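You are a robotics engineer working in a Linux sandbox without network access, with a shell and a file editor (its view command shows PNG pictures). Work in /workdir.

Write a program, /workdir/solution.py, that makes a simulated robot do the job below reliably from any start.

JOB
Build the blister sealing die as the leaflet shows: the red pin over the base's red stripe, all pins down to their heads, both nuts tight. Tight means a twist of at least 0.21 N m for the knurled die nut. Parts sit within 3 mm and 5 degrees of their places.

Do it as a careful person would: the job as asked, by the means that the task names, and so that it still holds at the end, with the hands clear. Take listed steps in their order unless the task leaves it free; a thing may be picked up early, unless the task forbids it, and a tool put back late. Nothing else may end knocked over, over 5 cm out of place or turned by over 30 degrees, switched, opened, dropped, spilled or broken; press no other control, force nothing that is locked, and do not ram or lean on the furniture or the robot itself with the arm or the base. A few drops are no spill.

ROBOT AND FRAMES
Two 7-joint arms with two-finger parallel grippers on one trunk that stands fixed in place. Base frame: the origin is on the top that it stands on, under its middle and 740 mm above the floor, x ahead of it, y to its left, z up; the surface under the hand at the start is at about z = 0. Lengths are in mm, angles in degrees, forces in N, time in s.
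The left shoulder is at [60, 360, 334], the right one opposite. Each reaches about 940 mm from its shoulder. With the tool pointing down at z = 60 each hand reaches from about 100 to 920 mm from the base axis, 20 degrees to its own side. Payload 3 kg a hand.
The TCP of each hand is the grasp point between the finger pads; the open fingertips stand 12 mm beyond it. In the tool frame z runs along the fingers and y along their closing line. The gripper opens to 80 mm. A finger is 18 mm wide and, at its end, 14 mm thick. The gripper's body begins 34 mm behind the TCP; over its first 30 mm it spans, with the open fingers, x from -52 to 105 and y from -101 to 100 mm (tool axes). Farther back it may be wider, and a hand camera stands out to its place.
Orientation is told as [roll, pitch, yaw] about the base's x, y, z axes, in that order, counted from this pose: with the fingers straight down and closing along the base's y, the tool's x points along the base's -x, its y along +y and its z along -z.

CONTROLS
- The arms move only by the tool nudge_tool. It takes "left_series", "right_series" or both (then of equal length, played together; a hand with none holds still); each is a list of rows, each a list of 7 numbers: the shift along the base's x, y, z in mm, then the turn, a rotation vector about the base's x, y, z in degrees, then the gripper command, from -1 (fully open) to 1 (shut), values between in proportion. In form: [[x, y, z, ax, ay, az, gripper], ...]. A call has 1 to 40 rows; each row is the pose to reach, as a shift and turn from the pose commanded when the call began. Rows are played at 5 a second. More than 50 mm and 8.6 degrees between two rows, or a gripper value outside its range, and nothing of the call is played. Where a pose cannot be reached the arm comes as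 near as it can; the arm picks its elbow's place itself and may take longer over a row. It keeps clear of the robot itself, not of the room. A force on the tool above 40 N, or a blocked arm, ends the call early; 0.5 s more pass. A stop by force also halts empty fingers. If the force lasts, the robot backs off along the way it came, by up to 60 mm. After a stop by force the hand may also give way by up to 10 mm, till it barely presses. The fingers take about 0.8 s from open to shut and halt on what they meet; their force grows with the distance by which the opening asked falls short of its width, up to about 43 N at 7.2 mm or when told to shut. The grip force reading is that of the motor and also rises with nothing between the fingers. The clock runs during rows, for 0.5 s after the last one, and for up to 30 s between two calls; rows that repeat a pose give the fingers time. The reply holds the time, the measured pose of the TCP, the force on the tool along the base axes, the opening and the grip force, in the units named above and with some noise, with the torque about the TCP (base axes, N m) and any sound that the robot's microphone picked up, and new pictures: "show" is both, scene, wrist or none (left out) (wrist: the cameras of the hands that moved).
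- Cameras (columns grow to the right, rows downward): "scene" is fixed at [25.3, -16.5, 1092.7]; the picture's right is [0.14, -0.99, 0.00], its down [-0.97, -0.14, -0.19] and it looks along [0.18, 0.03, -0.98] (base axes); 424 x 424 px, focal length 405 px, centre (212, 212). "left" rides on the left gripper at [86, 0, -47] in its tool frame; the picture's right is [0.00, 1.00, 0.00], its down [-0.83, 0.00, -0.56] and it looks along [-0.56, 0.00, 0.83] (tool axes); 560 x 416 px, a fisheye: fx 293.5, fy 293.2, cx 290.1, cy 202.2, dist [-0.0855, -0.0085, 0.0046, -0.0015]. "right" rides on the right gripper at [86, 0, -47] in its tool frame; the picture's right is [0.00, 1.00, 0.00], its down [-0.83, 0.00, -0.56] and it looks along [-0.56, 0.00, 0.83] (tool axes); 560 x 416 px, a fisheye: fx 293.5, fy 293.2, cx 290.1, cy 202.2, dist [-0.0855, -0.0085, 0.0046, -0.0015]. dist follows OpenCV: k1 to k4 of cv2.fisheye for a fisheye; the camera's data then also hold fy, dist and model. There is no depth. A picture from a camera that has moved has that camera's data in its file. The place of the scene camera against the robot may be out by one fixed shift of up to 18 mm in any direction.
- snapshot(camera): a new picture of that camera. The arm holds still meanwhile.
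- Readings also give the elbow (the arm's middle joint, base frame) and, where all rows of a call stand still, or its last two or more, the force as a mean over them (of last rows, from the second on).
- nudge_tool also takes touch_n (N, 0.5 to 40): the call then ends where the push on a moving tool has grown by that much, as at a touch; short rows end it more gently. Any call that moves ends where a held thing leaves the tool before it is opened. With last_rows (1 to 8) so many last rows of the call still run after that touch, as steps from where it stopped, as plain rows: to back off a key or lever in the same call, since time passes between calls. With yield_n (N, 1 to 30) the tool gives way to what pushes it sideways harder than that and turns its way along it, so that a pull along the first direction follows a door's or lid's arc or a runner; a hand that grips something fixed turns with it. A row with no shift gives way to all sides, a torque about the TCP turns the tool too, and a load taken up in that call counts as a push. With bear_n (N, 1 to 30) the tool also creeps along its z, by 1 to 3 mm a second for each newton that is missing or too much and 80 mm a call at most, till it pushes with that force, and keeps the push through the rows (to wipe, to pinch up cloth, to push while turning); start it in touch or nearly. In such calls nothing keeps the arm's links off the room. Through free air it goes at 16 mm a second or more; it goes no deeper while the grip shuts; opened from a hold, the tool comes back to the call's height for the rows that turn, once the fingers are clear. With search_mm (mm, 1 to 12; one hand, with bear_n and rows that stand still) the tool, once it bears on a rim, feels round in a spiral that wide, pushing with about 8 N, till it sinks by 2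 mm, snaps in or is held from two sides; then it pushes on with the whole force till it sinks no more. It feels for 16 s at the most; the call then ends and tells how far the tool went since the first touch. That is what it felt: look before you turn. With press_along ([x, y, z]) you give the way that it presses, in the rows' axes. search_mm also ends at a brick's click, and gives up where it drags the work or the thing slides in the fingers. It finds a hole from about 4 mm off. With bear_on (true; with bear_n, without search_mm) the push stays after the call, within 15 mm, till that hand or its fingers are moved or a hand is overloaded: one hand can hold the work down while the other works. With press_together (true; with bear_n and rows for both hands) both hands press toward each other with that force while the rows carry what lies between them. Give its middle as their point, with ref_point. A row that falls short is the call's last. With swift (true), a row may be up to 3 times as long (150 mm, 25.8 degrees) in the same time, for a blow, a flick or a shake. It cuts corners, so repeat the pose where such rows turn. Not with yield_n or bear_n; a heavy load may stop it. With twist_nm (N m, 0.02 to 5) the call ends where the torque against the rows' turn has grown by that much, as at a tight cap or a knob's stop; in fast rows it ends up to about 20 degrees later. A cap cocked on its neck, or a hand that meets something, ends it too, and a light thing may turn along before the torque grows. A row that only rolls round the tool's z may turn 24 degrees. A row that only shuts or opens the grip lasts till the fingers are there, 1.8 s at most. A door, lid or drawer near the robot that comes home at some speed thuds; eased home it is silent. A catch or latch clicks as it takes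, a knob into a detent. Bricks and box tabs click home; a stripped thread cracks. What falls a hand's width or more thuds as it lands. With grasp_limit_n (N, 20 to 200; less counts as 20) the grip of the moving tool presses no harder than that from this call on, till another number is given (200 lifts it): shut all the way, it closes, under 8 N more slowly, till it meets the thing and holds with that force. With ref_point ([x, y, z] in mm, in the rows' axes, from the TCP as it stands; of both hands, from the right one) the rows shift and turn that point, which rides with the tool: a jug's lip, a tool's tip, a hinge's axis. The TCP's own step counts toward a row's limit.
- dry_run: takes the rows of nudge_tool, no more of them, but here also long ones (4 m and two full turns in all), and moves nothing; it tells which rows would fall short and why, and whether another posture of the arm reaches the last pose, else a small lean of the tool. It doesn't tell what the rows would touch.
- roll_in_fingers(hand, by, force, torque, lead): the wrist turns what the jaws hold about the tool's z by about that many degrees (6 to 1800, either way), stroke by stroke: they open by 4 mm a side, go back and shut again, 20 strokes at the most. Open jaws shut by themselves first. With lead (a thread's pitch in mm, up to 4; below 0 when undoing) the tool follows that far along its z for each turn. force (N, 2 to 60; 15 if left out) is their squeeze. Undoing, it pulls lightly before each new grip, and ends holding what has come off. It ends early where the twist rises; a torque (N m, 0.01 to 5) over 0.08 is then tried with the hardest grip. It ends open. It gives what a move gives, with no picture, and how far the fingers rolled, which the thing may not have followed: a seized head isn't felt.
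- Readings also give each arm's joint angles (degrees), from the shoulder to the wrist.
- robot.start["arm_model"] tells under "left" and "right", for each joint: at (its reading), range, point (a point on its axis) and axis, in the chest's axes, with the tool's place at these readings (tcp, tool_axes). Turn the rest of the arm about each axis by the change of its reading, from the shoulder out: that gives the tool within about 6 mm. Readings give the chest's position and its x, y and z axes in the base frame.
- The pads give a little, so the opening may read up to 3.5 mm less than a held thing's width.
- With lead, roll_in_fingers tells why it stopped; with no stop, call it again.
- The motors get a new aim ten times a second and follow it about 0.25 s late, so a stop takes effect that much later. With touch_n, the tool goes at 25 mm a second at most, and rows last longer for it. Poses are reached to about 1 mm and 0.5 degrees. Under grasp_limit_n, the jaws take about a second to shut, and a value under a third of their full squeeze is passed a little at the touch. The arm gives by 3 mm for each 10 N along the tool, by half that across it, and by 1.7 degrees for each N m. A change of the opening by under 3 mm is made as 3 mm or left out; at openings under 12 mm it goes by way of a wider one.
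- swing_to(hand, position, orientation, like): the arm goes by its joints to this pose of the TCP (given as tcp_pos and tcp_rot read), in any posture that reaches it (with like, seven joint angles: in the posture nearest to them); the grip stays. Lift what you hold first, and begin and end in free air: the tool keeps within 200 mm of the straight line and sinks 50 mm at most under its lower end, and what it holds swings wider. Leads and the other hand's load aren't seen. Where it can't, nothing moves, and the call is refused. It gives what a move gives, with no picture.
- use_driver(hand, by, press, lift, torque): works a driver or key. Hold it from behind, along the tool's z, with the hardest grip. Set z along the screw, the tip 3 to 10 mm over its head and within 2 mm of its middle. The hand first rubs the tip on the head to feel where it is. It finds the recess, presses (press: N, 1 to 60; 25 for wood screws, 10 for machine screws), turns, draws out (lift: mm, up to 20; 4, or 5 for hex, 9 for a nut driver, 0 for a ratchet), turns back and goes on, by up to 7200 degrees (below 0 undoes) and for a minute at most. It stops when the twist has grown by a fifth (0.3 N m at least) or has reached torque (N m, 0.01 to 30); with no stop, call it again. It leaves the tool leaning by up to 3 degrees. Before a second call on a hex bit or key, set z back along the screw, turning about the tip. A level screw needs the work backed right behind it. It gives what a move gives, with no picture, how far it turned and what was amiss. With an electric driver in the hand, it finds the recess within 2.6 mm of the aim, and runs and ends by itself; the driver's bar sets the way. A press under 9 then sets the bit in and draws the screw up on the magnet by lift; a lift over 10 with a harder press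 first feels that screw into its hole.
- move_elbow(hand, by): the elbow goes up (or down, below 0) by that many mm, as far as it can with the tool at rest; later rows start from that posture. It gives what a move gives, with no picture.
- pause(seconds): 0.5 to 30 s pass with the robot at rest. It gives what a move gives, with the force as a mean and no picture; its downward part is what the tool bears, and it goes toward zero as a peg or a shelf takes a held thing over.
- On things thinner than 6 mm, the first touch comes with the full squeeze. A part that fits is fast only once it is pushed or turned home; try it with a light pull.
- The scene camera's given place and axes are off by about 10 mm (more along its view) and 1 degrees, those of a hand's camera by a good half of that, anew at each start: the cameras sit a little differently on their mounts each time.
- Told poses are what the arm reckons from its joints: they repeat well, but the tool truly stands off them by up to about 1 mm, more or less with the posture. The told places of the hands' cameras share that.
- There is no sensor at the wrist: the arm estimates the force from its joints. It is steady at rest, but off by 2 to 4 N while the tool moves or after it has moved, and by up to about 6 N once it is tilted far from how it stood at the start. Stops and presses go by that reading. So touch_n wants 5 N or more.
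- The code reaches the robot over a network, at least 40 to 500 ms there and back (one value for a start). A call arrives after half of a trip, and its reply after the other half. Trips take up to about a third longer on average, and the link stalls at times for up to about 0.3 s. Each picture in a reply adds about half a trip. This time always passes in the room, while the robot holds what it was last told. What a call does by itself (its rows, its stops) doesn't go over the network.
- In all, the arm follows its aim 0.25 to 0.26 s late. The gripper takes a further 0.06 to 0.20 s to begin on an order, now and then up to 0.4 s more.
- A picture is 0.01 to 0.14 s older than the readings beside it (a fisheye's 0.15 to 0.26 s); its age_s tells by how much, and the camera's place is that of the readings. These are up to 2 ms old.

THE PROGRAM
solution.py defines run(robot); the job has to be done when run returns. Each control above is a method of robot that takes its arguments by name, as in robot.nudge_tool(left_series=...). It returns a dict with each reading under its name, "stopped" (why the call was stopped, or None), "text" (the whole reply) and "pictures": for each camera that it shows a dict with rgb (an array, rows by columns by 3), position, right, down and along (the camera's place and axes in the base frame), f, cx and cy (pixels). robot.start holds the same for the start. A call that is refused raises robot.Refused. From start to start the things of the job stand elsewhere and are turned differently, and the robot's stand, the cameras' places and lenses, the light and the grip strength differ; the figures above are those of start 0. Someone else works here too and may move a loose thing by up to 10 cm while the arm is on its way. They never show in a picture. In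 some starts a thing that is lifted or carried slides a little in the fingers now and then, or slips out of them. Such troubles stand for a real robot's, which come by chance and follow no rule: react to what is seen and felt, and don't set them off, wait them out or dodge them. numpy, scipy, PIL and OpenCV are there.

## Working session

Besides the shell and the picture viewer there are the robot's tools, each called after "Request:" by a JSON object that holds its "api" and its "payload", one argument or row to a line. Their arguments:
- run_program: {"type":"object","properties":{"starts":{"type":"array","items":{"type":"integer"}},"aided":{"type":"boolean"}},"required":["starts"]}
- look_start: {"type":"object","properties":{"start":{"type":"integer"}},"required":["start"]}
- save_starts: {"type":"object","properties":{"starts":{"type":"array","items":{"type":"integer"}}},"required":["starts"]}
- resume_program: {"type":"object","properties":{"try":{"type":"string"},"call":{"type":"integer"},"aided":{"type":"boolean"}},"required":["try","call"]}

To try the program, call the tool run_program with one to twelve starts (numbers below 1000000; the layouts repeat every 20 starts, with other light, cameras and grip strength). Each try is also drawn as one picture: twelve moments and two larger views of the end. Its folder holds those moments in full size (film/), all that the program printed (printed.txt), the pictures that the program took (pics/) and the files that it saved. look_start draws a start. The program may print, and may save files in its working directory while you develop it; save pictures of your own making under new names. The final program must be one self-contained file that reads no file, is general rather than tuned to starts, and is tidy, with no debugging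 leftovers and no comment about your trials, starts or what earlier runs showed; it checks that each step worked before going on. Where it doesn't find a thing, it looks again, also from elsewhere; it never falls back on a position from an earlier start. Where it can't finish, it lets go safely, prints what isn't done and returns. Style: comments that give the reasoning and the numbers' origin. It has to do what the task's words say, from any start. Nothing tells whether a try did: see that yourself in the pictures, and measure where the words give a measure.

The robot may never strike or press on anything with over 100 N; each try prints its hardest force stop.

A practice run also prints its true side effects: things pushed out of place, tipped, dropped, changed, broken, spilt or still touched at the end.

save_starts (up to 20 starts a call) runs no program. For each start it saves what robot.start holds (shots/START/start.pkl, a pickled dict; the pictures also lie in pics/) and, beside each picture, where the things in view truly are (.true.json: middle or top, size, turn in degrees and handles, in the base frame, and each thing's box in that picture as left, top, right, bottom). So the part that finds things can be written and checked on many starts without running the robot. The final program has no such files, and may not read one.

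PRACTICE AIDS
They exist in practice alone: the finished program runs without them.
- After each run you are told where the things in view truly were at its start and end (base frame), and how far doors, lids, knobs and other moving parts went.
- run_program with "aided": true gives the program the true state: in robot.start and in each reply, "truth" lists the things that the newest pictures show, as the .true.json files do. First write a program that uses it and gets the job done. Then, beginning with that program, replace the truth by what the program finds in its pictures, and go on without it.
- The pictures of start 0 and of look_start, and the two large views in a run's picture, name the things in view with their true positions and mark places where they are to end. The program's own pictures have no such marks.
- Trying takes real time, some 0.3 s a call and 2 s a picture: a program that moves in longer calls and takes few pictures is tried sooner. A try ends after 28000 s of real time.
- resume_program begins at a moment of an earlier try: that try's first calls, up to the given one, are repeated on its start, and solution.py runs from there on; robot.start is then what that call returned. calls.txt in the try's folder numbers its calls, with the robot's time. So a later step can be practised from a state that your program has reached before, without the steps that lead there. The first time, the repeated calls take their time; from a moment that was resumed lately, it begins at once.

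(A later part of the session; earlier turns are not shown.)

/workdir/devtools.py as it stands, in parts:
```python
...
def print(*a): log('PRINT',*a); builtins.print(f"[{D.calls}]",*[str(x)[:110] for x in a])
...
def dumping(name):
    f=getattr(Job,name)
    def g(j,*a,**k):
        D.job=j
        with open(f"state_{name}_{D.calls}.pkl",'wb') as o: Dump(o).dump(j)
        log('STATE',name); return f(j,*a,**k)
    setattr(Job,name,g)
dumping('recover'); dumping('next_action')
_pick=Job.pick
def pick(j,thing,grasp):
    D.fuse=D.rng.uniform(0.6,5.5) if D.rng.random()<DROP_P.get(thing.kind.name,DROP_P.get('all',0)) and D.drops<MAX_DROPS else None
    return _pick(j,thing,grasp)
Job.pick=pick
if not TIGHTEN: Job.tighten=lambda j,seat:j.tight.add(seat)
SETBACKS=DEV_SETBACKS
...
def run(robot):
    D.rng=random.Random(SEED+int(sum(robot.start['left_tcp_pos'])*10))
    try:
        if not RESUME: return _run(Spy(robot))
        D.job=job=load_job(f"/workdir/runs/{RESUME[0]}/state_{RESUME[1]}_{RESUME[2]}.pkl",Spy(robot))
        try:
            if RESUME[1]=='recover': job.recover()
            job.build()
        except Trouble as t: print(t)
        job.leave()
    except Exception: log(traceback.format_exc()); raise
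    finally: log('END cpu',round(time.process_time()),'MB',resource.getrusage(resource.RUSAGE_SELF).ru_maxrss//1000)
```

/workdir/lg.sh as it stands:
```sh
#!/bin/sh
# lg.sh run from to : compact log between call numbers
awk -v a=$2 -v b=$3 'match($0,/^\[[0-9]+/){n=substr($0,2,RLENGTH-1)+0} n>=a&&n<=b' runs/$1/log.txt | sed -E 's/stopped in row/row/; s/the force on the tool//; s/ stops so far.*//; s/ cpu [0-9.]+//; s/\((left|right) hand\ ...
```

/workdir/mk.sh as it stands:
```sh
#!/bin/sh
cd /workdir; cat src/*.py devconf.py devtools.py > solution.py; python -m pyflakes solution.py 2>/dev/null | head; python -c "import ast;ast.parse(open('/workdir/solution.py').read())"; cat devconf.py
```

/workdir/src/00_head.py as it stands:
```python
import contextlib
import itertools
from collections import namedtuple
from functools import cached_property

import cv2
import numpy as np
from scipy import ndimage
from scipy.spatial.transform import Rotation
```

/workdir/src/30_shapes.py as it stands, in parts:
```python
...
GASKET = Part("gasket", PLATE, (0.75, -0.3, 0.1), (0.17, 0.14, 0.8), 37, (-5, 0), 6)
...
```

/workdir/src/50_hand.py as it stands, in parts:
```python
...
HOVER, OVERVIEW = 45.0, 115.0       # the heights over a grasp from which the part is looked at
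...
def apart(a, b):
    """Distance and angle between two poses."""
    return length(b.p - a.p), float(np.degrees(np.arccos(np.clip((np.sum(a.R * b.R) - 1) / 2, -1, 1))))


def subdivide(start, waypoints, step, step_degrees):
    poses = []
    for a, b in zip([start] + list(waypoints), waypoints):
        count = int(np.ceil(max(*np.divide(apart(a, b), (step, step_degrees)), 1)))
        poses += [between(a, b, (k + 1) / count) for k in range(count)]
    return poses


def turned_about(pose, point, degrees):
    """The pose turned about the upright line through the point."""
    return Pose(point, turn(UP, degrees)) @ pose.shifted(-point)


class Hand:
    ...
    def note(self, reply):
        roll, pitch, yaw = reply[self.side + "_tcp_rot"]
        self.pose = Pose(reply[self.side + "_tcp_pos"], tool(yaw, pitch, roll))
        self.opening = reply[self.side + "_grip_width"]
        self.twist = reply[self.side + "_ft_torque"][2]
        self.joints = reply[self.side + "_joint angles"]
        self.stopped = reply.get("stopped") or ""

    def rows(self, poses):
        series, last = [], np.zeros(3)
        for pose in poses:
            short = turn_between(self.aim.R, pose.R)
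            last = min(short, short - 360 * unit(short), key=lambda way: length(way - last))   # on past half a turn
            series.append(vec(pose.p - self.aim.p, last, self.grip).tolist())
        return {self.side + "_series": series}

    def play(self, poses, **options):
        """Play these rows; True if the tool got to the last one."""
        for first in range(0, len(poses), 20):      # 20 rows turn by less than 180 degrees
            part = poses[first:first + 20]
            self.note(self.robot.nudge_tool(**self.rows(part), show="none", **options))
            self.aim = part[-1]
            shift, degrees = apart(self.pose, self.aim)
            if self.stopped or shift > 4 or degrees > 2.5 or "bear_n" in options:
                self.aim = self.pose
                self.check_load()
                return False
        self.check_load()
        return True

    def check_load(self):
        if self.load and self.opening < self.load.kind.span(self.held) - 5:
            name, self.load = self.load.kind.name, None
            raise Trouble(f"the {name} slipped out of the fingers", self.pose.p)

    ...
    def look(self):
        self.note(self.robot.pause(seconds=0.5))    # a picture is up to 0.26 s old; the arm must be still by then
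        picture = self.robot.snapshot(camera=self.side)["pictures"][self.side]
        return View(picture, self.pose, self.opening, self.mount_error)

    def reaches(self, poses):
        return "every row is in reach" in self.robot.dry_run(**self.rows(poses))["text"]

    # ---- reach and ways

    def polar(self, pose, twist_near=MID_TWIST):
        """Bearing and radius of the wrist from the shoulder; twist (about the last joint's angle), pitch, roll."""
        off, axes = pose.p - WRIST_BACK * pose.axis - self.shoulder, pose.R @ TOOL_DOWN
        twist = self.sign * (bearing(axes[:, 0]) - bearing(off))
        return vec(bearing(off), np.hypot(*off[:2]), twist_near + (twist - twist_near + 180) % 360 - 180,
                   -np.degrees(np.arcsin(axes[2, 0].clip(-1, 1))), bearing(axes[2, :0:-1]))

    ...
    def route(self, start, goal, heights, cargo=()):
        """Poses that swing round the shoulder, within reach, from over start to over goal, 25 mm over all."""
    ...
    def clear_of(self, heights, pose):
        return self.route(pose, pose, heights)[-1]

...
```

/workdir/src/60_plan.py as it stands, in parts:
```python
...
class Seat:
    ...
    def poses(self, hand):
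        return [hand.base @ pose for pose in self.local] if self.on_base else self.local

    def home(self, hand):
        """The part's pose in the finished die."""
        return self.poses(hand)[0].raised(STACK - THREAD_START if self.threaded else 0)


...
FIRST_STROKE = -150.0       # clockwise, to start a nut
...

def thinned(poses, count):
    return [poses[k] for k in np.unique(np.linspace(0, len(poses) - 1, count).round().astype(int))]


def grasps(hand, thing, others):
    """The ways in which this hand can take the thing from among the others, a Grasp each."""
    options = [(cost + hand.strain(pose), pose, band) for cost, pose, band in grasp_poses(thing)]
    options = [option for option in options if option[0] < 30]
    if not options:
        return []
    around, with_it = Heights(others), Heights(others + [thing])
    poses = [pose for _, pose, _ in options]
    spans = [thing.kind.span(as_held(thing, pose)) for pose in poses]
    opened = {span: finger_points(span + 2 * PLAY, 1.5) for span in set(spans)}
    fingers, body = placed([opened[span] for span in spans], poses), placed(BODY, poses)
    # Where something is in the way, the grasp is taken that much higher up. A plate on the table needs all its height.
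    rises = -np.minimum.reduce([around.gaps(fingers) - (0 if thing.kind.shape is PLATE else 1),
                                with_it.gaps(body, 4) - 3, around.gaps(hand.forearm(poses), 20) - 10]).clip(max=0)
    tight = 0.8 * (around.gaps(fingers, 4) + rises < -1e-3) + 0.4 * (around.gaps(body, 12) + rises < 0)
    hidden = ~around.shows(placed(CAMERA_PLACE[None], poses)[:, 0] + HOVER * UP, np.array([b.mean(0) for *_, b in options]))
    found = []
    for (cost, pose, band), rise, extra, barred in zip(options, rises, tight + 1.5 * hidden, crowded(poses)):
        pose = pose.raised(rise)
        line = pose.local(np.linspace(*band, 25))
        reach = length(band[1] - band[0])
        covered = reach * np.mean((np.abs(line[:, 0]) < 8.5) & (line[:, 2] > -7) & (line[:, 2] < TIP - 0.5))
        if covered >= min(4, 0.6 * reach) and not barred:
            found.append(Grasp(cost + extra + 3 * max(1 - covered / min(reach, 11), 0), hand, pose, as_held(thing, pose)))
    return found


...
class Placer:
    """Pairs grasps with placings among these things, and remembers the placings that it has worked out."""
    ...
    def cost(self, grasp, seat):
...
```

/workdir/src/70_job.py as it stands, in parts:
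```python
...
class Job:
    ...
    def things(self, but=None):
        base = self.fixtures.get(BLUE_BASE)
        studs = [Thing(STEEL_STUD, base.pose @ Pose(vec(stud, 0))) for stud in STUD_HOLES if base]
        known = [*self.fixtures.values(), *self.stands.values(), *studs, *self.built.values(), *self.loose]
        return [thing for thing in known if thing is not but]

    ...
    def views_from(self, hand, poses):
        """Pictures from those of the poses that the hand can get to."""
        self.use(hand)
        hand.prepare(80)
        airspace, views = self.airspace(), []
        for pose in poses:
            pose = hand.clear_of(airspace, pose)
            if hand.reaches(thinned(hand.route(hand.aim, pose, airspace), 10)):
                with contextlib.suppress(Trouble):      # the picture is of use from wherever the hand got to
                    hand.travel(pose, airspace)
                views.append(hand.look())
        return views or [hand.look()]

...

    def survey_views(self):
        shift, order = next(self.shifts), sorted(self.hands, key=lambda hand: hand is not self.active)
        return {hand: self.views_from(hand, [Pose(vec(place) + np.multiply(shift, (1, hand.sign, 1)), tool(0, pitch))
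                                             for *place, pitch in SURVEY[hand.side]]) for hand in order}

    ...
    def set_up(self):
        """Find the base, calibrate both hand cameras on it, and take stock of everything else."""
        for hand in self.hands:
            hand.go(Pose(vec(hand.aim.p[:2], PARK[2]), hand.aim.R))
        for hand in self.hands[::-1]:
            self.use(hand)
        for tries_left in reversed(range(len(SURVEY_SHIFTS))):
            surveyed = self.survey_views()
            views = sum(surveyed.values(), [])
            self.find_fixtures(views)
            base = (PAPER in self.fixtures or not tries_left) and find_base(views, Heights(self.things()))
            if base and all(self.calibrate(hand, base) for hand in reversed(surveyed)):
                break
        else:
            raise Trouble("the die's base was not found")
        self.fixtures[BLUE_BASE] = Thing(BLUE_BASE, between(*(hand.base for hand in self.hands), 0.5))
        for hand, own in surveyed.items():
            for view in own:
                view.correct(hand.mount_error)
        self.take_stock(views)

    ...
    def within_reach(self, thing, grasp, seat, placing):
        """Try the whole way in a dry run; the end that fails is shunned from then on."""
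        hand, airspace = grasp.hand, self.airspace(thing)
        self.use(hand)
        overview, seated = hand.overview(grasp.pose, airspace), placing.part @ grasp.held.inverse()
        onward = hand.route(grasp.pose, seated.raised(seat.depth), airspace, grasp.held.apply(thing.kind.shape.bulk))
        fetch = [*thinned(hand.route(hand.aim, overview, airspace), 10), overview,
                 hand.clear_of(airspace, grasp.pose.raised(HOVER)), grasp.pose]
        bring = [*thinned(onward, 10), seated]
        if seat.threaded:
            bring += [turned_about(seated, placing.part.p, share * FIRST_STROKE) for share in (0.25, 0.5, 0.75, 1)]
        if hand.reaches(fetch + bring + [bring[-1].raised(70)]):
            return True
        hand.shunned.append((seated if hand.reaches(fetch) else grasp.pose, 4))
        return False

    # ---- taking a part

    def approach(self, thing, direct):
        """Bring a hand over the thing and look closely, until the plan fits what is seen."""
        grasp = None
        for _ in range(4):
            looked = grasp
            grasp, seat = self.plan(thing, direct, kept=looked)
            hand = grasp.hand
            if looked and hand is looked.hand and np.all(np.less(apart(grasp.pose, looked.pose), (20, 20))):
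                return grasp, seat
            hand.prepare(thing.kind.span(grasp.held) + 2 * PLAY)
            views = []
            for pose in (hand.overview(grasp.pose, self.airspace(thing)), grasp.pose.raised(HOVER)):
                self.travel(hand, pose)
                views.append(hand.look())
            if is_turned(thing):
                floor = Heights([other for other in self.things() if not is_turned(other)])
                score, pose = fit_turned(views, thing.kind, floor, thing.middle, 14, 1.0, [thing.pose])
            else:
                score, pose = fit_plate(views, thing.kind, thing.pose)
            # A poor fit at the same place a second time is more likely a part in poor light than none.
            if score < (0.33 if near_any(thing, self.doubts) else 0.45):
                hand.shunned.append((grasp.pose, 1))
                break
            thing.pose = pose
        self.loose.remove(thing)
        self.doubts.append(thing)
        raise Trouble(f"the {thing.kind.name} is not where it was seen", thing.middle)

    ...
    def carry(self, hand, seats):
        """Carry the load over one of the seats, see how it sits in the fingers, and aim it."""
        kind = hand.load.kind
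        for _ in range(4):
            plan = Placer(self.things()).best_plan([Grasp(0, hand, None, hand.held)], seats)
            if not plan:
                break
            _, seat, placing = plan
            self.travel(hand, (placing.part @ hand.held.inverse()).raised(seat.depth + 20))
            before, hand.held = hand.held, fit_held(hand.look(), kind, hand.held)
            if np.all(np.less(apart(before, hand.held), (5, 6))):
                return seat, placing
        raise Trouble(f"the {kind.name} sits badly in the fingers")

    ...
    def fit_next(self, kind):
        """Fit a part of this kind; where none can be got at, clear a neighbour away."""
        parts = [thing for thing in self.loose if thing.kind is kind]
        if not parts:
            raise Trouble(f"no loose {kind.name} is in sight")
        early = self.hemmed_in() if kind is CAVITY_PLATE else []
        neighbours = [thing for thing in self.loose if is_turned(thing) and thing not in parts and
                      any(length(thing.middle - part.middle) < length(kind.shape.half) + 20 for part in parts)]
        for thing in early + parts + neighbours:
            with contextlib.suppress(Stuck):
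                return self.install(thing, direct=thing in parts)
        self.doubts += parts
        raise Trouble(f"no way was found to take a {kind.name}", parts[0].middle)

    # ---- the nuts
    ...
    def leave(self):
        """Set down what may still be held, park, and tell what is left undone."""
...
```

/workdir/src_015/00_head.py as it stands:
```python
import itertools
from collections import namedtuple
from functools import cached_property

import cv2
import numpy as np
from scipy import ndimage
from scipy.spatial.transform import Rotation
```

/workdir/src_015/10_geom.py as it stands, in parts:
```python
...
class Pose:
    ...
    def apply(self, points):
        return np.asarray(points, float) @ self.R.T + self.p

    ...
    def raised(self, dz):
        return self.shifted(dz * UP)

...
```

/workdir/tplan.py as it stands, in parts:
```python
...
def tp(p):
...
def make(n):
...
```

```bash
cd /workdir && sed -n 149,175p runs/017_start10/log.txt | cut -c1-230; echo; ./lg.sh 017_start8 205 262 250 | head -50; grep " q " runs/017_start8/log.txt | awk -F'[][]' '{split($2,a," ")} a[1]>=215&&a[1]<=245' | sed -E 's/.*\] +(nudge|swing) (.).* q ([-0-9,]+).*/\2 \3/' | tr '\n' ' '
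```

```text
[181 260s]   dry left hand would fall short: row 10, 12, 13, 14, 15 (row 10: the arm would meet the other arm; short by 20.0 mm and 1.0 degrees; another posture of the arm reaches the las
[182 260s]   dry left hand would fall short: row 10, 12, 13 (row 10: the arm would meet the other arm; short by 20.0 mm and 1.0 degrees; another posture of the arm reaches the last pose)
[183 260s]   dry left hand would fall short: row 12, 13, 14, 15 (row 12: the arm would meet the robot's body; short by 74.0 mm and 0.0 degrees; another posture of the arm reaches the last
[184 260s]   dry left hand would fall short: row 12, 13 (row 12: the arm would meet the robot's body; short by 74.0 mm and 0.0 degrees; another posture of the arm reaches the last pose)
[185 260s]   dry left hand would fall short: row 12, 13, 14, 15 (row 12: the arm would meet the robot's body; short by 74.0 mm and 0.0 degrees; another posture of the arm reaches the last
[186 260s]   dry left hand would fall short: row 12, 13 (row 12: the arm would meet the robot's body; short by 74.0 mm and 0.0 degrees; no clear posture reaches the last pose from here; i
[187 260s]   dry left hand would fall short: row 13, 14 (row 13: the arm would meet the robot's body; short by 34.0 mm and 0.0 degrees; another posture of the arm reaches the last pose)
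[188 260s]   dry left hand would fall short: row 13 (row 13: the arm would meet the robot's body; short by 34.0 mm and 0.0 degrees; no clear posture reaches the last pose from here)
[189 260s]   dry left hand would fall short: row 10, 12, 13, 14, 15 (row 10: the arm would meet the other arm; short by 20.0 mm and 1.0 degrees; another posture of the arm reaches the las
[190 260s]   dry left hand would fall short: row 10, 12, 13 (row 10: the arm would meet the other arm; short by 20.0 mm and 1.0 degrees; another posture of the arm reaches the last pose)
[191 260s]   dry left hand would fall short: row 10 (row 10: the arm would meet the other arm; short by 21.0 mm and 1.0 degrees; another posture of the arm reaches the last pose)
[192 260s]   dry left hand would fall short: row 10 (row 10: the arm would meet the other arm; short by 21.0 mm and 1.0 degrees; no clear posture reaches the last pose from here)
[193 260s]   dry left hand would fall short: row 12, 13, 14, 15 (row 12: the arm would meet the robot's body; short by 74.0 mm and 0.0 degrees; another posture of the arm reaches the last
[194 260s]   dry left hand would fall short: row 12, 13 (row 12: the arm would meet the robot's body; short by 74.0 mm and 0.0 degrees; no clear posture reaches the last pose from here; i
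[195 260s]   dry left hand would fall short: row 13, 14 (row 13: the arm would meet the robot's body; short by 34.0 mm and 0.0 degrees; another posture of the arm reaches the last pose)
[196 260s]   dry left hand would fall short: row 13 (row 13: the arm would meet the robot's body; short by 34.0 mm and 0.0 degrees; no clear posture reaches the last pose from here)
[197 260s]   dry left hand would fall short: row 12, 13, 14, 15 (row 12: the arm would meet the robot's body; short by 71.0 mm and 0.0 degrees; another posture of the arm reaches the last
[198 260s]   dry left hand would fall short: row 12, 13 (row 12: the arm would meet the robot's body; short by 71.0 mm and 0.0 degrees; no clear posture reaches the last pose from here)
[199 260s]   dry left hand would fall short: row 10, 11, 12, 13, 14 (row 10: the arm would meet the other arm; short by 31.0 mm and 2.0 degrees; another posture of the arm reaches the las
[200 260s]   dry left hand would fall short: row 10, 11, 12, 13 (row 10: the arm would meet the other arm; short by 31.0 mm and 2.0 degrees; another posture of the arm reaches the last po
[201 260s]   dry left hand would fall short: row 12, 13, 14, 15 (row 12: the arm would meet the robot's body; short by 74.0 mm and 0.0 degrees; another posture of the arm reaches the last
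[202 260s]   dry left hand would fall short: row 12, 13 (row 12: the arm would meet the robot's body; short by 74.0 mm and 0.0 degrees; no clear posture reaches the last pose from here; i
[203 260s]   dry left hand would fall short: row 13, 14 (row 13: the arm would meet the robot's body; short by 34.0 mm and 0.0 degrees; another posture of the arm reaches the last pose)
[204 260s]   dry left hand would fall short: row 13 (row 13: the arm would meet the robot's body; short by 34.0 mm and 0.0 degrees; no clear posture reaches the last pose from here)
[205 260s]   dry left hand would fall short: row 10, 12, 13, 14, 15 (row 10: the arm would meet the other arm; short by 20.0 mm and 1.0 degrees; another posture of the arm reaches the las
[206 260s]   dry left hand would fall short: row 10, 12, 13 (row 10: the arm would meet the other arm; short by 20.0 mm and 1.0 degrees; another posture of the arm reaches the last pose)
[207 260s]   dry left hand would fall short: row 12, 13, 14, 15 (row 12: the arm would meet the robot's body; short by 74.0 mm and 0.0 degrees; another posture of the arm reaches the last

[205] l 3 [283.6 -130.7 86.2] [2.6 0.2 -88.7] F [0.3 -3.3 -4.2] w 36.7 
[206] l 2 [283.8 -130. 116.8] [2.6 0.2 -88.6] F [0.2 -3.3 -1.8] w 36.7 
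[207] l 2 [286.2 -129.5 101.4] [-0.3 -5.5 -89.9] F [0.9 -0.2 -1.2] w 36.7 
[208] l 1 [286.6 -129.4 96.8] [-0.1 -5.5 -89.9] F [1.3 -2.4 -1.4] w 36.7 
[210] fit_held cavity plate change [0.1 -0.1 0.1] 0.2deg; world [249. -129.8 96.5] tilt 0.3 yaw -90.0 truth [249. -129. 96.] tilt 0 yaw -90.0 ERR [-0. -0.8 0.5]
[211] l 1 [286.6 -129.7 89.1] [0. -5.5 -89.9] F [1.1 -1.3 -2.9] w 36.7 
[212] l 2 [285.8 -128.8 82. ] [-0.1 -5.5 -89.8] F [0.3 -1.3 -1.9] w 36.7 
[213] l 7 {'touch_n': 6} [286.6 -129.5 69.7] [0. -5.5 -89.8] F [3.3 -1.7 -1.8] w 36.7 
[214] l 6 {'touch_n': 8} [286.7 -129. 53.5] [-0.1 -5.5 -89.8] F [-0.5 -2.8 -2.1] w 36.7 
[214] lower cavity plate ok=True over seat [0.4 -0.1 2.7]
[215] l 1 {'grasp_limit_n': 200} [285.9 -129.5 53. ] [0.2 -5.5 -89.9] F [0.6 -1.6 2. ] w 48.9 
[216] l 3 [286.5 -128.5 73.3] [0.2 -5.5 -89.9] F [1.3 -2.8 1.5] w 48.9 
[217] l 1 [286.3 -128.8 98.4] [0.2 -5.5 -89.8] F [0. -1.5 1.1] w 48.9 
[219] fit_seated cavity plate n=1 0.86 off [0.2 -0.4 0.2] tilt 0.1 truth [249. -129. 50.] tilt 0 yaw -90.0 ERR [-0.1 -0.6 0.5]
[219] STATE next_action
[220] within_reach PLAN gasket at [229.4 -464.8 21. ] tilt 0.1 yaw -90.0 -> left cost 1.3+0.3 grasp [266.9 -464.8 27.1] rpy [0.1 -20. -90. ] place [286.2 -129.1 61.4] rpy [-0. -20. -89.9] short 0.0 
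[221] l 7 [248.7 -397.4 142.2] [0.1 -19.6 -90. ] F [0.2 -1.1 -0.3] w 48.9 
[224] l 3 [266. -465. 79.5] [-0.1 -20. -90.1] F [1.3 -2.6 0.6] w 48.9 
[225] l 1 [266.9 -464.7 71.7] [0. -20.1 -90. ] F [0.8 -2.6 0.2] w 48.9 
[227] fit_plate gasket 0.92 [229.3 -465.6 21.5] tilt 0.2 yaw -89.9 truth [230. -465. 21.5] tilt 0 yaw -90.0 ERR [-0.7 -0.6 -0. ]
[228] within_reach PLAN gasket at [229.3 -465.6 21.5] tilt 0.2 yaw -89.9 -> left cost 0.7+0.2 grasp [266.8 -465.5 27.3] rpy [-0.2 -20. -89.9] place [286.2 -129.2 61.4] rpy [0. -19.9 -89.9] short 0.0 
[229] l 1 [266.5 -465.8 71.4] [0. -20.1 -90. ] F [1.1 -1.7 1.5] w 48.9 
[230] l 1 [266.8 -465.8 58.9] [0. -20.1 -90. ] F [-1.1 -2.2 1.7] w 48.9 
[231] l 8 {'touch_n': 7} [266.8 -465.4 27. ] [-0.2 -20. -89.9] F [2. 0.5 1.2] w 48.9 
[232] l 1 {'grasp_limit_n': 200} [266.9 -465.4 27.2] [-0.1 -20. -89.9] F [2.1 -0.8 0.8] w 36.5 
[233] l 3 [266.6 -465.4 46.3] [-0.1 -19.9 -90. ] F [0.3 -0.8 -2.4] w 36.5 
[234] l 2 [267.2 -465.8 80.8] [-0.1 -20. -90. ] F [0.9 -2.3 0.3] w 36.5 
[235] l 11 [286. -128.7 106.8] [-0.1 -20. -90. ] F [0.9 -2. -0.7] w 36.5 
[236] l 1 [286.1 -129.5 97.1] [0. -20. -90.] F [1.9 -2. 0. ] w 36.5 
[238] fit_held gasket change [-0.1 -0.2 -0.2] 0.0deg; world [248.4 -129.4 91.6] tilt 0.1 yaw -90.0 truth [249. -129. 91.5] tilt 0 yaw -90.0 ERR [-0.6 -0.4 0.1]
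[239] l 1 [286.1 -129.4 88.9] [-0.1 -20. -90. ] F [0.7 -1.1 0.4] w 36.5 
[240] l 2 [286.1 -129.5 81.7] [0. -20. -90.] F [0.9 -1.2 -1.2] w 36.5 
[241] l 7 {'touch_n': 6} [287.3 -129.8 74.7] [0. -20. -89.9] F [1.6 -1.5 0.1] w 36.5 STOP row 6 touch
[242] l 3 {'bear_n': 4, 'search_mm': 5, 'press_along': [0, 0, -1]} [287.5 -131.5 62.9] [-0.7 -19.8 -90.1] F [1.5 -1.6 2.2] w 36.5 STOP row 3 it sank and bears again, or is held from two sides
[243] l 1 {'touch_n': 8} [287.7 -131.4 63.7] [-0.7 -19.8 -90.1] F [1.4 -1.9 1.8] w 36.5 
[243] lower gasket ok=True over seat [1.2 -2. 3.1]
[244] l 1 {'grasp_limit_n': 200} [287.7 -131.4 63.7] [-0.7 -19.8 -90.1] F [1.5 -1.9 2. ] w 49.4 
[245] l 3 [288. -131.5 83.2] [-0.7 -19.7 -90.1] F [2.2 -2.1 1. ] w 49.4 
[246] l 1 [287.5 -131.4 108.7] [-0.7 -19.8 -90.1] F [0.9 -0.8 1.1] w 49.4 
[248] fit_seated gasket n=1 0.92 off [0.8 -2.1 0.3] tilt 0.1 truth [250. -131. 55.5] tilt 0 yaw -90.0 ERR [-0.5 -0.4 0.2]
[248] STATE next_action
[249] l 20 [496.8 250.1 272.5] [-0.5 -9.6 -42.6] F [-0.4 -0.6 0.6] w 49.4 
[250] l 18 [370. 559.9 420.2] [0. -0.3 0.1] F [2.1 -2.3 2.6] w 49.4 
[251] swing l 0 [369.8 559.8 420. ] [0.2 0. 0.2] F [-1.1 -1.9 0.5] w 49.4 
[252] within_reach PLAN brass pin at [498.7 145.6 0.4] tilt 0.0 yaw 0.0 -> left cost 0.4+0.1 grasp [498.7 145.6 33.9] rpy [-0. -10. -75.] place [292.8 -169.1 70.9] rpy [0. -10. -104.9] short 0.0 
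[253] l 20 [509.2 210.8 184.2] [-0.4 -8.6 -65.5] F [1.6 -1.6 0.5] w 24.3 
[254] l 3 [499.1 145.2 148.6] [-0.3 -9.8 -75.2] F [1.4 -1.5 0.8] w 24.3 
[257] l 2 [499.4 145.6 78.1] [-0.4 -9.9 -75.1] F [0.9 -1.8 1.1] w 24.3 
[259] fit_turned brass pin 0.78 [498. 145. 0.1] tilt 0.0 yaw 0.0 truth [499. 146. 18.] tilt 0 yaw 67.0 ERR [-1. -1. 0.1]
[260] within_reach PLAN brass pin at [498. 145. 0.1] tilt 0.0 yaw 0.0 -> left cost -0.5+0.1 grasp [498. 145. 33.6] rpy [-0. -10. -75.] place [292.8 -169.1 70.9] rpy [0. -10. -104.9] short 0.0 
l 29,33,32,129,-39,22,2 l 26,30,35,130,-36,24,0 l 23,27,39,132,-32,26,-3 l 34,68,61,80,-66,49,15 l 51,84,57,46,-62,52,1 l 52,84,57,46,-62,51,1 l 52,84,57,45,-62,52,1 l 53,86,57,43,-62,51,0 l 55,93,64,36,-69,52,-2 l 55,93,64,36,-70,52,-2 l 53,90,64,41,-70,53,0 l 50,86,64,45,-69,54,2 l -11,53,67,132,-83,32,26 l -10,53,65,132,-85,31,26 l -9,54,64,131,-86,30,27 l -8,54,63,131,-87,30,28 l -7,55,62,130,-88,30,28 l -6,56,60,129,-88,29,28 l -6,56,60,129,-88,29,28 l -6,56,60,129,-88,29,28 l -8,54,63,131,-84,30,26 
```

```bash
cd /workdir && cat > /tmp/t.py <<'EOF'
import sys; sys.path.insert(0,'/workdir'); sys.argv=['x']
from tplan import *
j=make(10)
for s in j.seats[:3]:
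    th=next(t for t in j.loose if t.kind is s.kind); j.loose.remove(th); th.pose=s.home(j.hands[0]); j.built[s]=th
th=next(t for t in j.loose if t.kind is GASKET); others=j.things(but=th); P=Placer(others)
for h in j.hands:
    G=sorted(grasps(h,th,others),key=lambda g:P.cost(g,j.seats[3]))
    print(h.side,len(G))
    for g in G[:9]: print('  ',f"{g.cost:.1f} {P.cost(g,j.seats[3]):.1f}",tp(g.pose),h.polar(g.pose).round())
EOF
python3 /tmp/t.py; grep -c "dry right" runs/017_start10/log.txt;  grep "dry right" runs/017_start1[0235]/log.txt | head -5 | cut -c1-250
```

```text
left 20
   1.3 1.5 [ 268. -465.   27.] [-20. -90.] [-75. 782. -15. -20.   0.]
   1.3 1.6 [ 268. -465.   27.] [-25. -90.] [-74. 766. -16. -25.   0.]
   1.5 1.7 [ 268. -450.   27.] [-20. -90.] [-74. 768. -16. -20.   0.]
   1.6 1.7 [ 268. -450.   27.] [-15. -90.] [-75. 784. -15. -15.   0.]
   1.5 1.9 [ 268. -450.   27.] [-25. -90.] [-74. 752. -16. -25.   0.]
   1.4 2.0 [ 268. -465.   29.] [-30. -90.] [-74. 751. -16. -30.   0.]
   1.8 2.3 [ 268. -450.   29.] [-30. -90.] [-74. 736. -16. -30.   0.]
   2.1 2.6 [ 268. -480.   29.] [-30. -90.] [-74. 765. -16. -30.   0.]
   2.7 2.8 [ 268. -435.   27.] [-15. -90.] [-74. 770. -16. -15.   0.]
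right 12
   3.6 inf [ 268. -480.   29.] [-30.  90.] [ -47.  305. -137.  -30.    0.]
   4.3 inf [ 268. -480.   27.] [ 30. -90.] [-47. 305.  43.  30.   0.]
   4.9 inf [ 268. -495.   29.] [-30.  90.] [ -49.  316. -139.  -30.    0.]
   4.3 inf [ 268. -495.   28.] [-25.  90.] [ -47.  304. -137.  -25.    0.]
   4.3 inf [ 268. -495.   28.] [ 25. -90.] [-47. 304.  43.  25.   0.]
   4.8 inf [ 268. -495.   28.] [ 30. -90.] [-49. 316.  41.  30.   0.]
   7.1 inf [ 268. -510.   27.] [-30.  90.] [ -51.  328. -141.  -30.    0.]
   6.5 inf [ 268. -510.   27.] [-25.  90.] [ -49.  316. -139.  -25.    0.]
   6.1 inf [ 268. -510.   27.] [-20.  90.] [ -47.  303. -137.  -20.    0.]
12
runs/017_start10/log.txt:[284 397s]   dry right hand would fall short: row 7, 8, 9, 10 (row 7: the arm would meet the robot's body; short by 24.0 mm and 4.0 degrees; another posture of the arm reaches the last po
runs/017_start10/log.txt:[285 397s]   dry right hand would fall short: row 9, 10 (row 9: the arm would meet the robot's body; short by 40.0 mm and 1.0 degrees; no clear posture reaches the last pose from here; it
runs/017_start10/log.txt:[286 397s]   dry right hand would fall short: row 10 (row 10: joint 2, 4 at its end (1 is at the shoulder); short by 38.0 mm and 9.0 degrees; no clear posture reaches the last pose from h
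runs/017_start10/log.txt:[394 547s]   dry right hand would fall short: row 9, 10 (row 9: the arm would meet the robot's body; short by 37.0 mm and 9.0 degrees; another posture of the arm reaches the last pose)
runs/017_start10/log.txt:[395 547s]   dry right hand would fall short: row 10 (row 10: joint 2, 4 at its end (1 is at the shoulder); short by 27.0 mm and 1.0 degrees; no clear posture reaches the last pose from h
```

```bash
cd /workdir && grep -oh "fall short: row [0-9, .a-z]*(" runs/01[57]_*/log.txt | awk '{print length, $0}' | sort -n | tail -3
cat > ed.py <<'EOF'
def edit(p,*pairs):
    p='/workdir/'+p; s=open(p).read()
    for a,b in pairs:
        if isinstance(a,tuple):
            assert s.count(a[0])==1,(s.count(a[0]),a[0]); i=s.index(a[0]); j=s.index(a[1],i); s=s[:i]+b+s[j:]
        else:
            assert s.count(a)==1,(s.count(a),a); s=s.replace(a,b)
    open(p,'w').write(s)
EOF
python3 - <<'EOF'
from ed import edit
edit('src/00_head.py',("import itertools\n","import itertools\nimport re\n"))
edit('src/50_hand.py',
("def subdivide(",'''def within(a, b, shift, degrees):
    return bool(np.all(np.less(apart(a, b), (shift, degrees))))


def subdivide('''),
(("    def play(self","    def check_load"),'''    def send(self, poses, **options):
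        self.note(self.robot.nudge_tool(**self.rows(poses), show="none", **options))
        there = not self.stopped and "bear_n" not in options and within(self.pose, poses[-1], 4, 2.5)
        self.aim = poses[-1] if there else self.pose
        self.check_load()
        return there

    def play(self, poses, **options):
        """Play these rows; True if the tool got to the last one."""
        for first in range(0, len(poses), 20):      # 20 rows turn by less than 180 degrees
            part = poses[first:first + 20]
            there = self.send(part, **options)
            if not (there or options or self.stopped) and within(self.pose, part[-1], 45, 8):
                there = self.send(part[-1:] * 3)        # gives a lagging elbow time to come round
            if not there:
                return False
        return True

'''),
(("    def reaches(self","    # ---- reach and ways"),'''    def reach(self, *legs):
        """How many of these legs the arm can follow to their ends; its elbow may lag a little on the way."""
        legs = [[*thinned(leg, 9), leg[-1]] for leg in legs]
        text = self.robot.dry_run(**self.rows(sum(legs, [])))["text"]
        short = [int(row) for rows in re.findall(r"fall short: row ([\\d, ]+)", text) for row in re.findall(r"\\d+", rows)]
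        ends = np.cumsum([len(leg) for leg in legs])
        for count, (leg, end) in enumerate(zip(legs, ends)):
            if end in short or sum(end - len(leg) < row < end for row in short) > 2:
                return count
        return len(legs)

'''),
("def turned_about(",'''def thinned(poses, count):
    return [poses[k] for k in np.unique(np.linspace(0, len(poses) - 1, count).round().astype(int))]


def turned_about('''))
edit('src/60_plan.py',(("def thinned(","def grasps("),""))
edit('src/70_job.py',
("if hand.reaches(thinned(hand.route(hand.aim, pose, airspace), 10)):","if hand.reach(hand.route(hand.aim, pose, airspace)):"),
(("        onward = hand.route(grasp.pose","    # ---- taking a part"),'''        onward = hand.route(grasp.pose, seated.raised(seat.depth), airspace, grasp.held.apply(thing.kind.shape.bulk))
        stroke = [turned_about(seated, placing.part.p, k / 4 * FIRST_STROKE) for k in range(5 if seat.threaded else 1)]
        legs = [hand.route(hand.aim, overview, airspace), [hand.clear_of(airspace, grasp.pose.raised(HOVER))], [grasp.pose],
                onward, stroke, [stroke[-1].raised(70)]]
        reached = hand.reach(*legs)
        if reached < len(legs):
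            hand.shunned.append((grasp.pose if reached < 3 else seated, 4))
        return reached == len(legs)

'''),
("np.all(np.less(apart(grasp.pose, looked.pose), (20, 20)))","within(grasp.pose, looked.pose, 20, 20)"),
("np.all(np.less(apart(before, hand.held), (5, 6)))","within(before, hand.held, 5, 6)"),
('''        self.doubts += parts
''','''        self.doubts += parts
        self.forget_shunned()       # from another posture, the arms may get there after all
'''),
('''                for hand in self.hands:
                    hand.shunned.clear()
''','''                self.forget_shunned()
'''),
('''    def survey_views(self):''','''    def forget_shunned(self):
        for hand in self.hands:
            hand.shunned.clear()

    def survey_views(self):'''))
edit('devtools.py',("        except Trouble as t: print(t)\n        job.leave()","        except Trouble as t: print(t)\n        except Enough: pass\n        job.leave()"),
("dumping('recover'); dumping('next_action')","""dumping('recover'); dumping('next_action')
class Enough(Exception): pass
_next=Job.next_action
def next_action(j):
    if RESUME and len(RESUME)>3 and len(j.built)+len(j.tight)>=RESUME[3]: raise Enough
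    return _next(j)
Job.next_action=next_action"""))
EOF
grep -n "STATE" runs/017_start10/log.txt | head -6;  grep -n "STATE" runs/017_start13/log.txt | head -6; grep -n "STATE" runs/017_start10/log.txt | tail -3
for r in 2 8 11 19; do echo "== $r"; grep -E "roll|takes_twist|fit_seated nut|lower nut" runs/017_start$r/log.txt | sed -E 's/\{.by.*\}//; s/ F \[[^]]*\]//; s/ q [-0-9,]+//; s/ +/ /g' | cut -c1-190; done
```

```text
79 fall short: row 9, 10, 11, 12, 13, 14, 15, 16, 17, 18, 19, 20, 21, 22, 23, 24 (
79 fall short: row 9, 10, 11, 12, 13, 14, 15, 16, 17, 18, 19, 20, 21, 22, 23, 24 (
79 fall short: row 9, 10, 11, 12, 13, 14, 15, 16, 17, 18, 19, 20, 21, 22, 23, 24 (
52:[75 108s] STATE next_action
76:[102 158s] STATE next_action
102:[131 192s] STATE next_action
133:[165 250s] STATE next_action
213:[247 328s] STATE next_action
244:[283 397s] STATE next_action
52:[75 111s] STATE next_action
77:[103 165s] STATE next_action
103:[132 203s] STATE next_action
134:[166 262s] STATE next_action
215:[249 352s] STATE next_action
242:[278 412s] STATE next_action
483:[606 863s] STATE next_action
485:[606 863s] STATE recover
522:[659 942s] STATE next_action
== 2
[470 823s] lower nut ok=True over seat [ 3.5 -1.7 -0.3] cpu 0.0
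[475 828s] fit_seated nut n=1 0.89 off [-0.4 -0.3 5.7] tilt 0.8 truth [ 250. -148. 70.] tilt 0 yaw 104.0 ERR [-1.8 0.9 -0.9] cpu 0.1
[506 891s] lower nut ok=True over seat [ 1.3 -1.3 -1.9] cpu 0.0
[511 896s] fit_seated nut n=1 0.89 off [-0.8 -0.6 6.4] tilt 0.6 truth [250. 88. 70.] tilt 0 yaw -120.0 ERR [-1.4 0.6 -0.2] cpu 0.1
[514 902s] fit_seated nut n=1 0.87 off [ 0.7 -1.5 6.2] tilt 0.5 truth [ 250. -148. 70.] tilt 0 yaw 104.0 ERR [-0.8 -0.2 -0.4] cpu 0.1
[518 974s] roll_ l 0 [ 250.3 -147.7 76.1] [-0.4 0.4 64.8] Tz 0.07 w 45.3 head pan, tilt: [-3.9, 59.7] | fingers rolled: 1080.0 | strokes: 7
[526 989s] fit_seated nut n=1 0.88 off [ 0.6 -1.4 2. ] tilt 0.8 truth [ 250. -148. 66.] tilt 0 yaw 101.0 ERR [-0.8 -0.1 -0.6] cpu 0.1
[544 1008s] takes_twist False cpu 0.1
[545 1075s] roll_ l 0 [ 250.6 -146.9 72.2] [ 0. -0.5 58.8] Tz 0.11 w 44.6 head pan, tilt: [-3.9, 59.7] | fingers rolled: 1030.0 | strokes: 7
[553 1091s] fit_seated nut n=1 0.89 off [ 0.5 -1.1 -0.2] tilt 0.3 truth [ 250. -148. 63.] tilt 0 yaw -103.0 ERR [-0.9 0.1 0.2] cpu 0.1
[564 1103s] takes_twist True cpu 0.0
[570 1111s] fit_seated nut n=1 0.84 off [ 0.2 -1.5 6.3] tilt 0.2 truth [250. 88. 70.] tilt 0 yaw -120.0 ERR [-0.5 -0.3 -0.3] cpu 0.1
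[574 1182s] roll_ l 0 [248.2 88.1 86.4] [ 0.3 -0.5 96.6] Tz 0.19 w 45.6 head pan, tilt: [-3.9, 59.7] | fingers rolled: 1070.0 | strokes: 7
[581 1196s] fit_seated nut n=1 0.85 off [-0.1 -1.5 2.3] tilt 0.5 truth [250. 88. 66.] tilt 0 yaw -112.0 ERR [-0.8 -0.3 -0.2] cpu 0.1
[599 1215s] takes_twist False cpu 0.1
[600 1279s] roll_ l 0 [249.9 87.5 83.7] [ 0. 0.1 -167. ] Tz 0.15 w 17.7 STOP the force on the tool passed its limit at 45 N (the readings are from after the stop); the comm head pan, tilt: [
[606 1287s] fit_seated nut n=1 0.84 off [-0.1 -1. -0.4] tilt 0.3 truth [250. 88. 63.] tilt 0 yaw 32.0 ERR [-0.8 0.2 -0. ] cpu 0.0
[611 1294s] takes_twist True cpu 0.0
== 8
[396 594s] lower nut ok=True over seat [ 0.8 -0.7 -0.6] cpu 0.0
[401 598s] fit_seated nut n=1 0.92 off [ 0.2 -0.5 6.4] tilt 0.2 truth [250. -12. 70.] tilt 0 yaw -90.0 ERR [-0.6 0.4 -0.3] cpu 0.1
[425 648s] lower nut ok=True over seat [ 0.2 0.5 -0.3] cpu 0.0
[457 702s] lower nut ok=True over seat [ 1.3 -0.9 -2. ] cpu 0.0
[462 707s] fit_seated nut n=1 0.88 off [-1.3 -1.1 6. ] tilt 0.7 truth [ 250. -248. 70.] tilt 0 yaw 165.0 ERR [-2.2 -0.4 -0.6] cpu 0.1
[465 712s] fit_seated nut n=1 0.86 off [ 0.8 -1.7 6.3] tilt 0.2 truth [250. -12. 70.] tilt 0 yaw -90.0 ERR [-0.8 -0.9 -0.3] cpu 0.1
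[469 782s] roll_ l 0 [249.8 -12. 76.5] [-0.7 -0.1 61.8] Tz -0.02 w 45.6 fingers rolled: 1090.0 | strokes: 7
[477 797s] fit_seated nut n=1 0.87 off [ 0.8 -1.9 2.6] tilt 0.2 truth [250. -12. 66.] tilt 0 yaw -88.0 ERR [-0.8 -1.1 -0. ] cpu 0.1
[495 814s] takes_twist False cpu 0.1
[496 890s] roll_ l 0 [249.9 -12.2 73.4] [ 0. 0. -149.2] Tz 0.02 w 45.9 fingers rolled: 935.0 | strokes: 8
[502 897s] fit_seated nut n=1 0.86 off [ 0.9 -2. -0.5] tilt 0.0 truth [250. -12. 63.] tilt 0 yaw 59.0 ERR [-0.7 -1.3 -0.1] cpu 0.1
[511 906s] takes_twist True cpu 0.0
[522 932s] fit_seated nut n=1 0.88 off [ 0.1 -2.1 6.3] tilt 0.2 truth [ 250. -248. 70.] tilt 0 yaw 165.0 ERR [-0.9 -1.3 -0.3] cpu 0.1
[526 1002s] roll_ l 0 [ 249.8 -248.3 76.6] [-0.1 -0.4 61.8] Tz -0.03 w 45.6 fingers rolled: 1080.0 | strokes: 7
[534 1017s] fit_seated nut n=1 0.87 off [-0. -2.1 2.6] tilt 0.4 truth [ 250. -248. 66.] tilt 0 yaw 165.0 ERR [-1. -1.3 -0. ] cpu 0.1
[552 1034s] takes_twist False cpu 0.1
[553 1109s] roll_ l 0 [ 250.5 -248.7 71.8] [ 0. -0.4 132. ] Tz 0.05 w 45.6 STOP the twist at the wrist rose to the torque asked for fingers rolled: 950.0 | strokes: 8
[560 1120s] fit_seated nut n=1 0.86 off [-0.1 -2. -0.5] tilt 0.2 truth [ 250. -248. 63.] tilt 0 yaw -46.0 ERR [-1.1 -1.2 -0.1] cpu 0.1
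[571 1131s] takes_twist True cpu 0.0
== 11
[339 488s] lower nut ok=True over seat [-0.5 -1.5 -4.1] cpu 0.0
[344 493s] fit_seated nut n=1 0.83 off [-0. -0.7 6.7] tilt 0.5 truth [300. -12. 70.] tilt 0 yaw -31.0 ERR [0.1 0.7 0.3] cpu 0.1
[367 541s] lower nut ok=True over seat [2. 0.4 0.2] cpu 0.0
[399 591s] lower nut ok=True over seat [ 3. -2. -0.5] cpu 0.0
[404 596s] fit_seated nut n=1 0.91 off [ 1.2 -1.3 7.1] tilt 0.3 truth [ 300. -248. 70.] tilt 0 yaw 104.0 ERR [-0.2 0.3 1.1] cpu 0.1
[407 602s] fit_seated nut n=1 0.90 off [-0.6 -1.6 6.5] tilt 0.4 truth [300. -12. 70.] tilt 0 yaw -31.0 ERR [-0.3 0.1 0.5] cpu 0.1
[411 674s] roll_ l 0 [299.7 -12.1 76.3] [-0.8 -0.2 66.6] Tz 0.15 w 45.4 fingers rolled: 1090.0 | strokes: 7
[419 689s] fit_seated nut n=1 0.88 off [-0.7 -1.5 2.4] tilt 0.6 truth [300. -12. 66.] tilt 0 yaw -43.0 ERR [-0.4 0.2 0.3] cpu 0.1
[437 706s] takes_twist False cpu 0.1
[438 780s] roll_ l 0 [299.8 -11.9 73. ] [ 0. -0.9 -141. ] Tz 0.06 w 44.9 fingers rolled: 934.0 | strokes: 8
[444 786s] fit_seated nut n=1 0.90 off [-0.6 -1.4 -0.8] tilt 0.4 truth [300. -12. 63.] tilt 0 yaw 96.0 ERR [-0.4 0.3 0.2] cpu 0.1
[453 796s] takes_twist True cpu 0.0
[459 803s] fit_seated nut n=1 0.91 off [ 0.8 -1.5 6.2] tilt 0.5 truth [ 300. -248. 70.] tilt 0 yaw 104.0 ERR [-0.6 0.2 0.2] cpu 0.1
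[463 874s] roll_ l 0 [ 299.6 -248.4 76.1] [-0.5 0.2 65.9] Tz 0.08 w 45.2 fingers rolled: 1080.0 | strokes: 7
[471 889s] fit_seated nut n=1 0.90 off [ 1.1 -1.5 2.4] tilt 0.5 truth [ 300. -248. 66.] tilt 0 yaw 102.0 ERR [-0.2 0.2 0.4] cpu 0.1
[489 906s] takes_twist False cpu 0.1
[490 979s] roll_ l 0 [ 300.1 -247.8 72.7] [ -0.1 0.1 169. ] Tz 0.14 w 44.9 fingers rolled: 900.0 | strokes: 8
[496 988s] fit_seated nut n=1 0.89 off [ 0.9 -1.4 -0.6] tilt 0.6 truth [ 300. -248. 63.] tilt 0 yaw -104.0 ERR [-0.4 0.3 0.4] cpu 0.1
[507 1000s] takes_twist True cpu 0.0
== 19
[450 625s] lower nut ok=True over seat [ 0.9 -0.4 -0.4] cpu 0.0
[455 630s] fit_seated nut n=1 0.91 off [ 1. -0.8 6.8] tilt 0.4 truth [300. 38. 70.] tilt 0 yaw -90.0 ERR [ 0.2 -0.7 -0. ] cpu 0.1
[480 670s] lower nut ok=True over seat [-1.1 -0.7 -0.3] cpu 0.0
[485 674s] fit_seated nut n=1 0.89 off [-0.1 -1.3 6.2] tilt 0.7 truth [ 300. -198. 70.] tilt 0 yaw -174.0 ERR [-0.2 -1.1 -0.7] cpu 0.1
[489 681s] fit_seated nut n=1 0.46 off [ 0.8 -0. 7.4] tilt 0.9 truth [300. 38. 70.] tilt 0 yaw -90.0 ERR [ 0.1 -0. 0.5] cpu 0.1
[493 752s] roll_ r 0 [299.3 37.6 76.3] [ -0.1 -0.9 -76.4] Tz 0.14 w 45.3 fingers rolled: 1080.0 | strokes: 7
[501 766s] fit_seated nut n=1 0.45 off [0.4 0.3 2.5] tilt 1.0 truth [300. 38. 66.] tilt 0 yaw -87.0 ERR [-0.4 0.3 -0.4] cpu 0.1
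[519 782s] takes_twist False cpu 0.1
[520 863s] roll_ r 0 [299.1 37.5 70.7] [ 0. 0. 62.5] Tz -0.04 w 45.6 STOP the twist at the wrist rose to the torque asked for fingers rolled: 920.0 | strokes: 9
[526 870s] fit_seated nut n=1 0.45 off [ 0.7 -0.6 0. ] tilt 0.5 truth [300. 38. 63.] tilt 0 yaw 64.0 ERR [-0. -0.6 0.2] cpu 0.1
[533 877s] takes_twist True cpu 0.0
[543 902s] fit_seated nut n=1 0.85 off [ 0.5 -1.6 6.6] tilt 0.2 truth [ 300. -198. 70.] tilt 0 yaw -174.0 ERR [ 1.3 -0.6 0.1] cpu 0.1
[547 970s] roll_ l 0 [ 300.1 -198. 74.9] [-0.6 0.1 68.2] Tz -0.14 w 45.0 fingers rolled: 1080.0 | strokes: 7
[554 983s] fit_seated nut n=1 0.87 off [ 0.6 -1.8 3. ] tilt 0.4 truth [ 300. -198. 66.] tilt 0 yaw -172.0 ERR [ 1.4 -0.7 0.5] cpu 0.1
[572 999s] takes_twist False cpu 0.1
[573 1068s] roll_ l 0 [ 300.2 -198.1 72.6] [ -0.1 -0.1 -85.9] Tz 0.0 w 45.0 STOP the twist at the wrist rose to the torque asked for fingers rolled: 869.0 | strokes: 8
[579 1074s] fit_seated nut n=1 0.86 off [ 0.6 -1.8 -0.2] tilt 0.4 truth [ 300. -198. 63.] tilt 0 yaw -23.0 ERR [ 1.3 -0.7 0.3] cpu 0.1
[584 1080s] takes_twist True cpu 0.0
```

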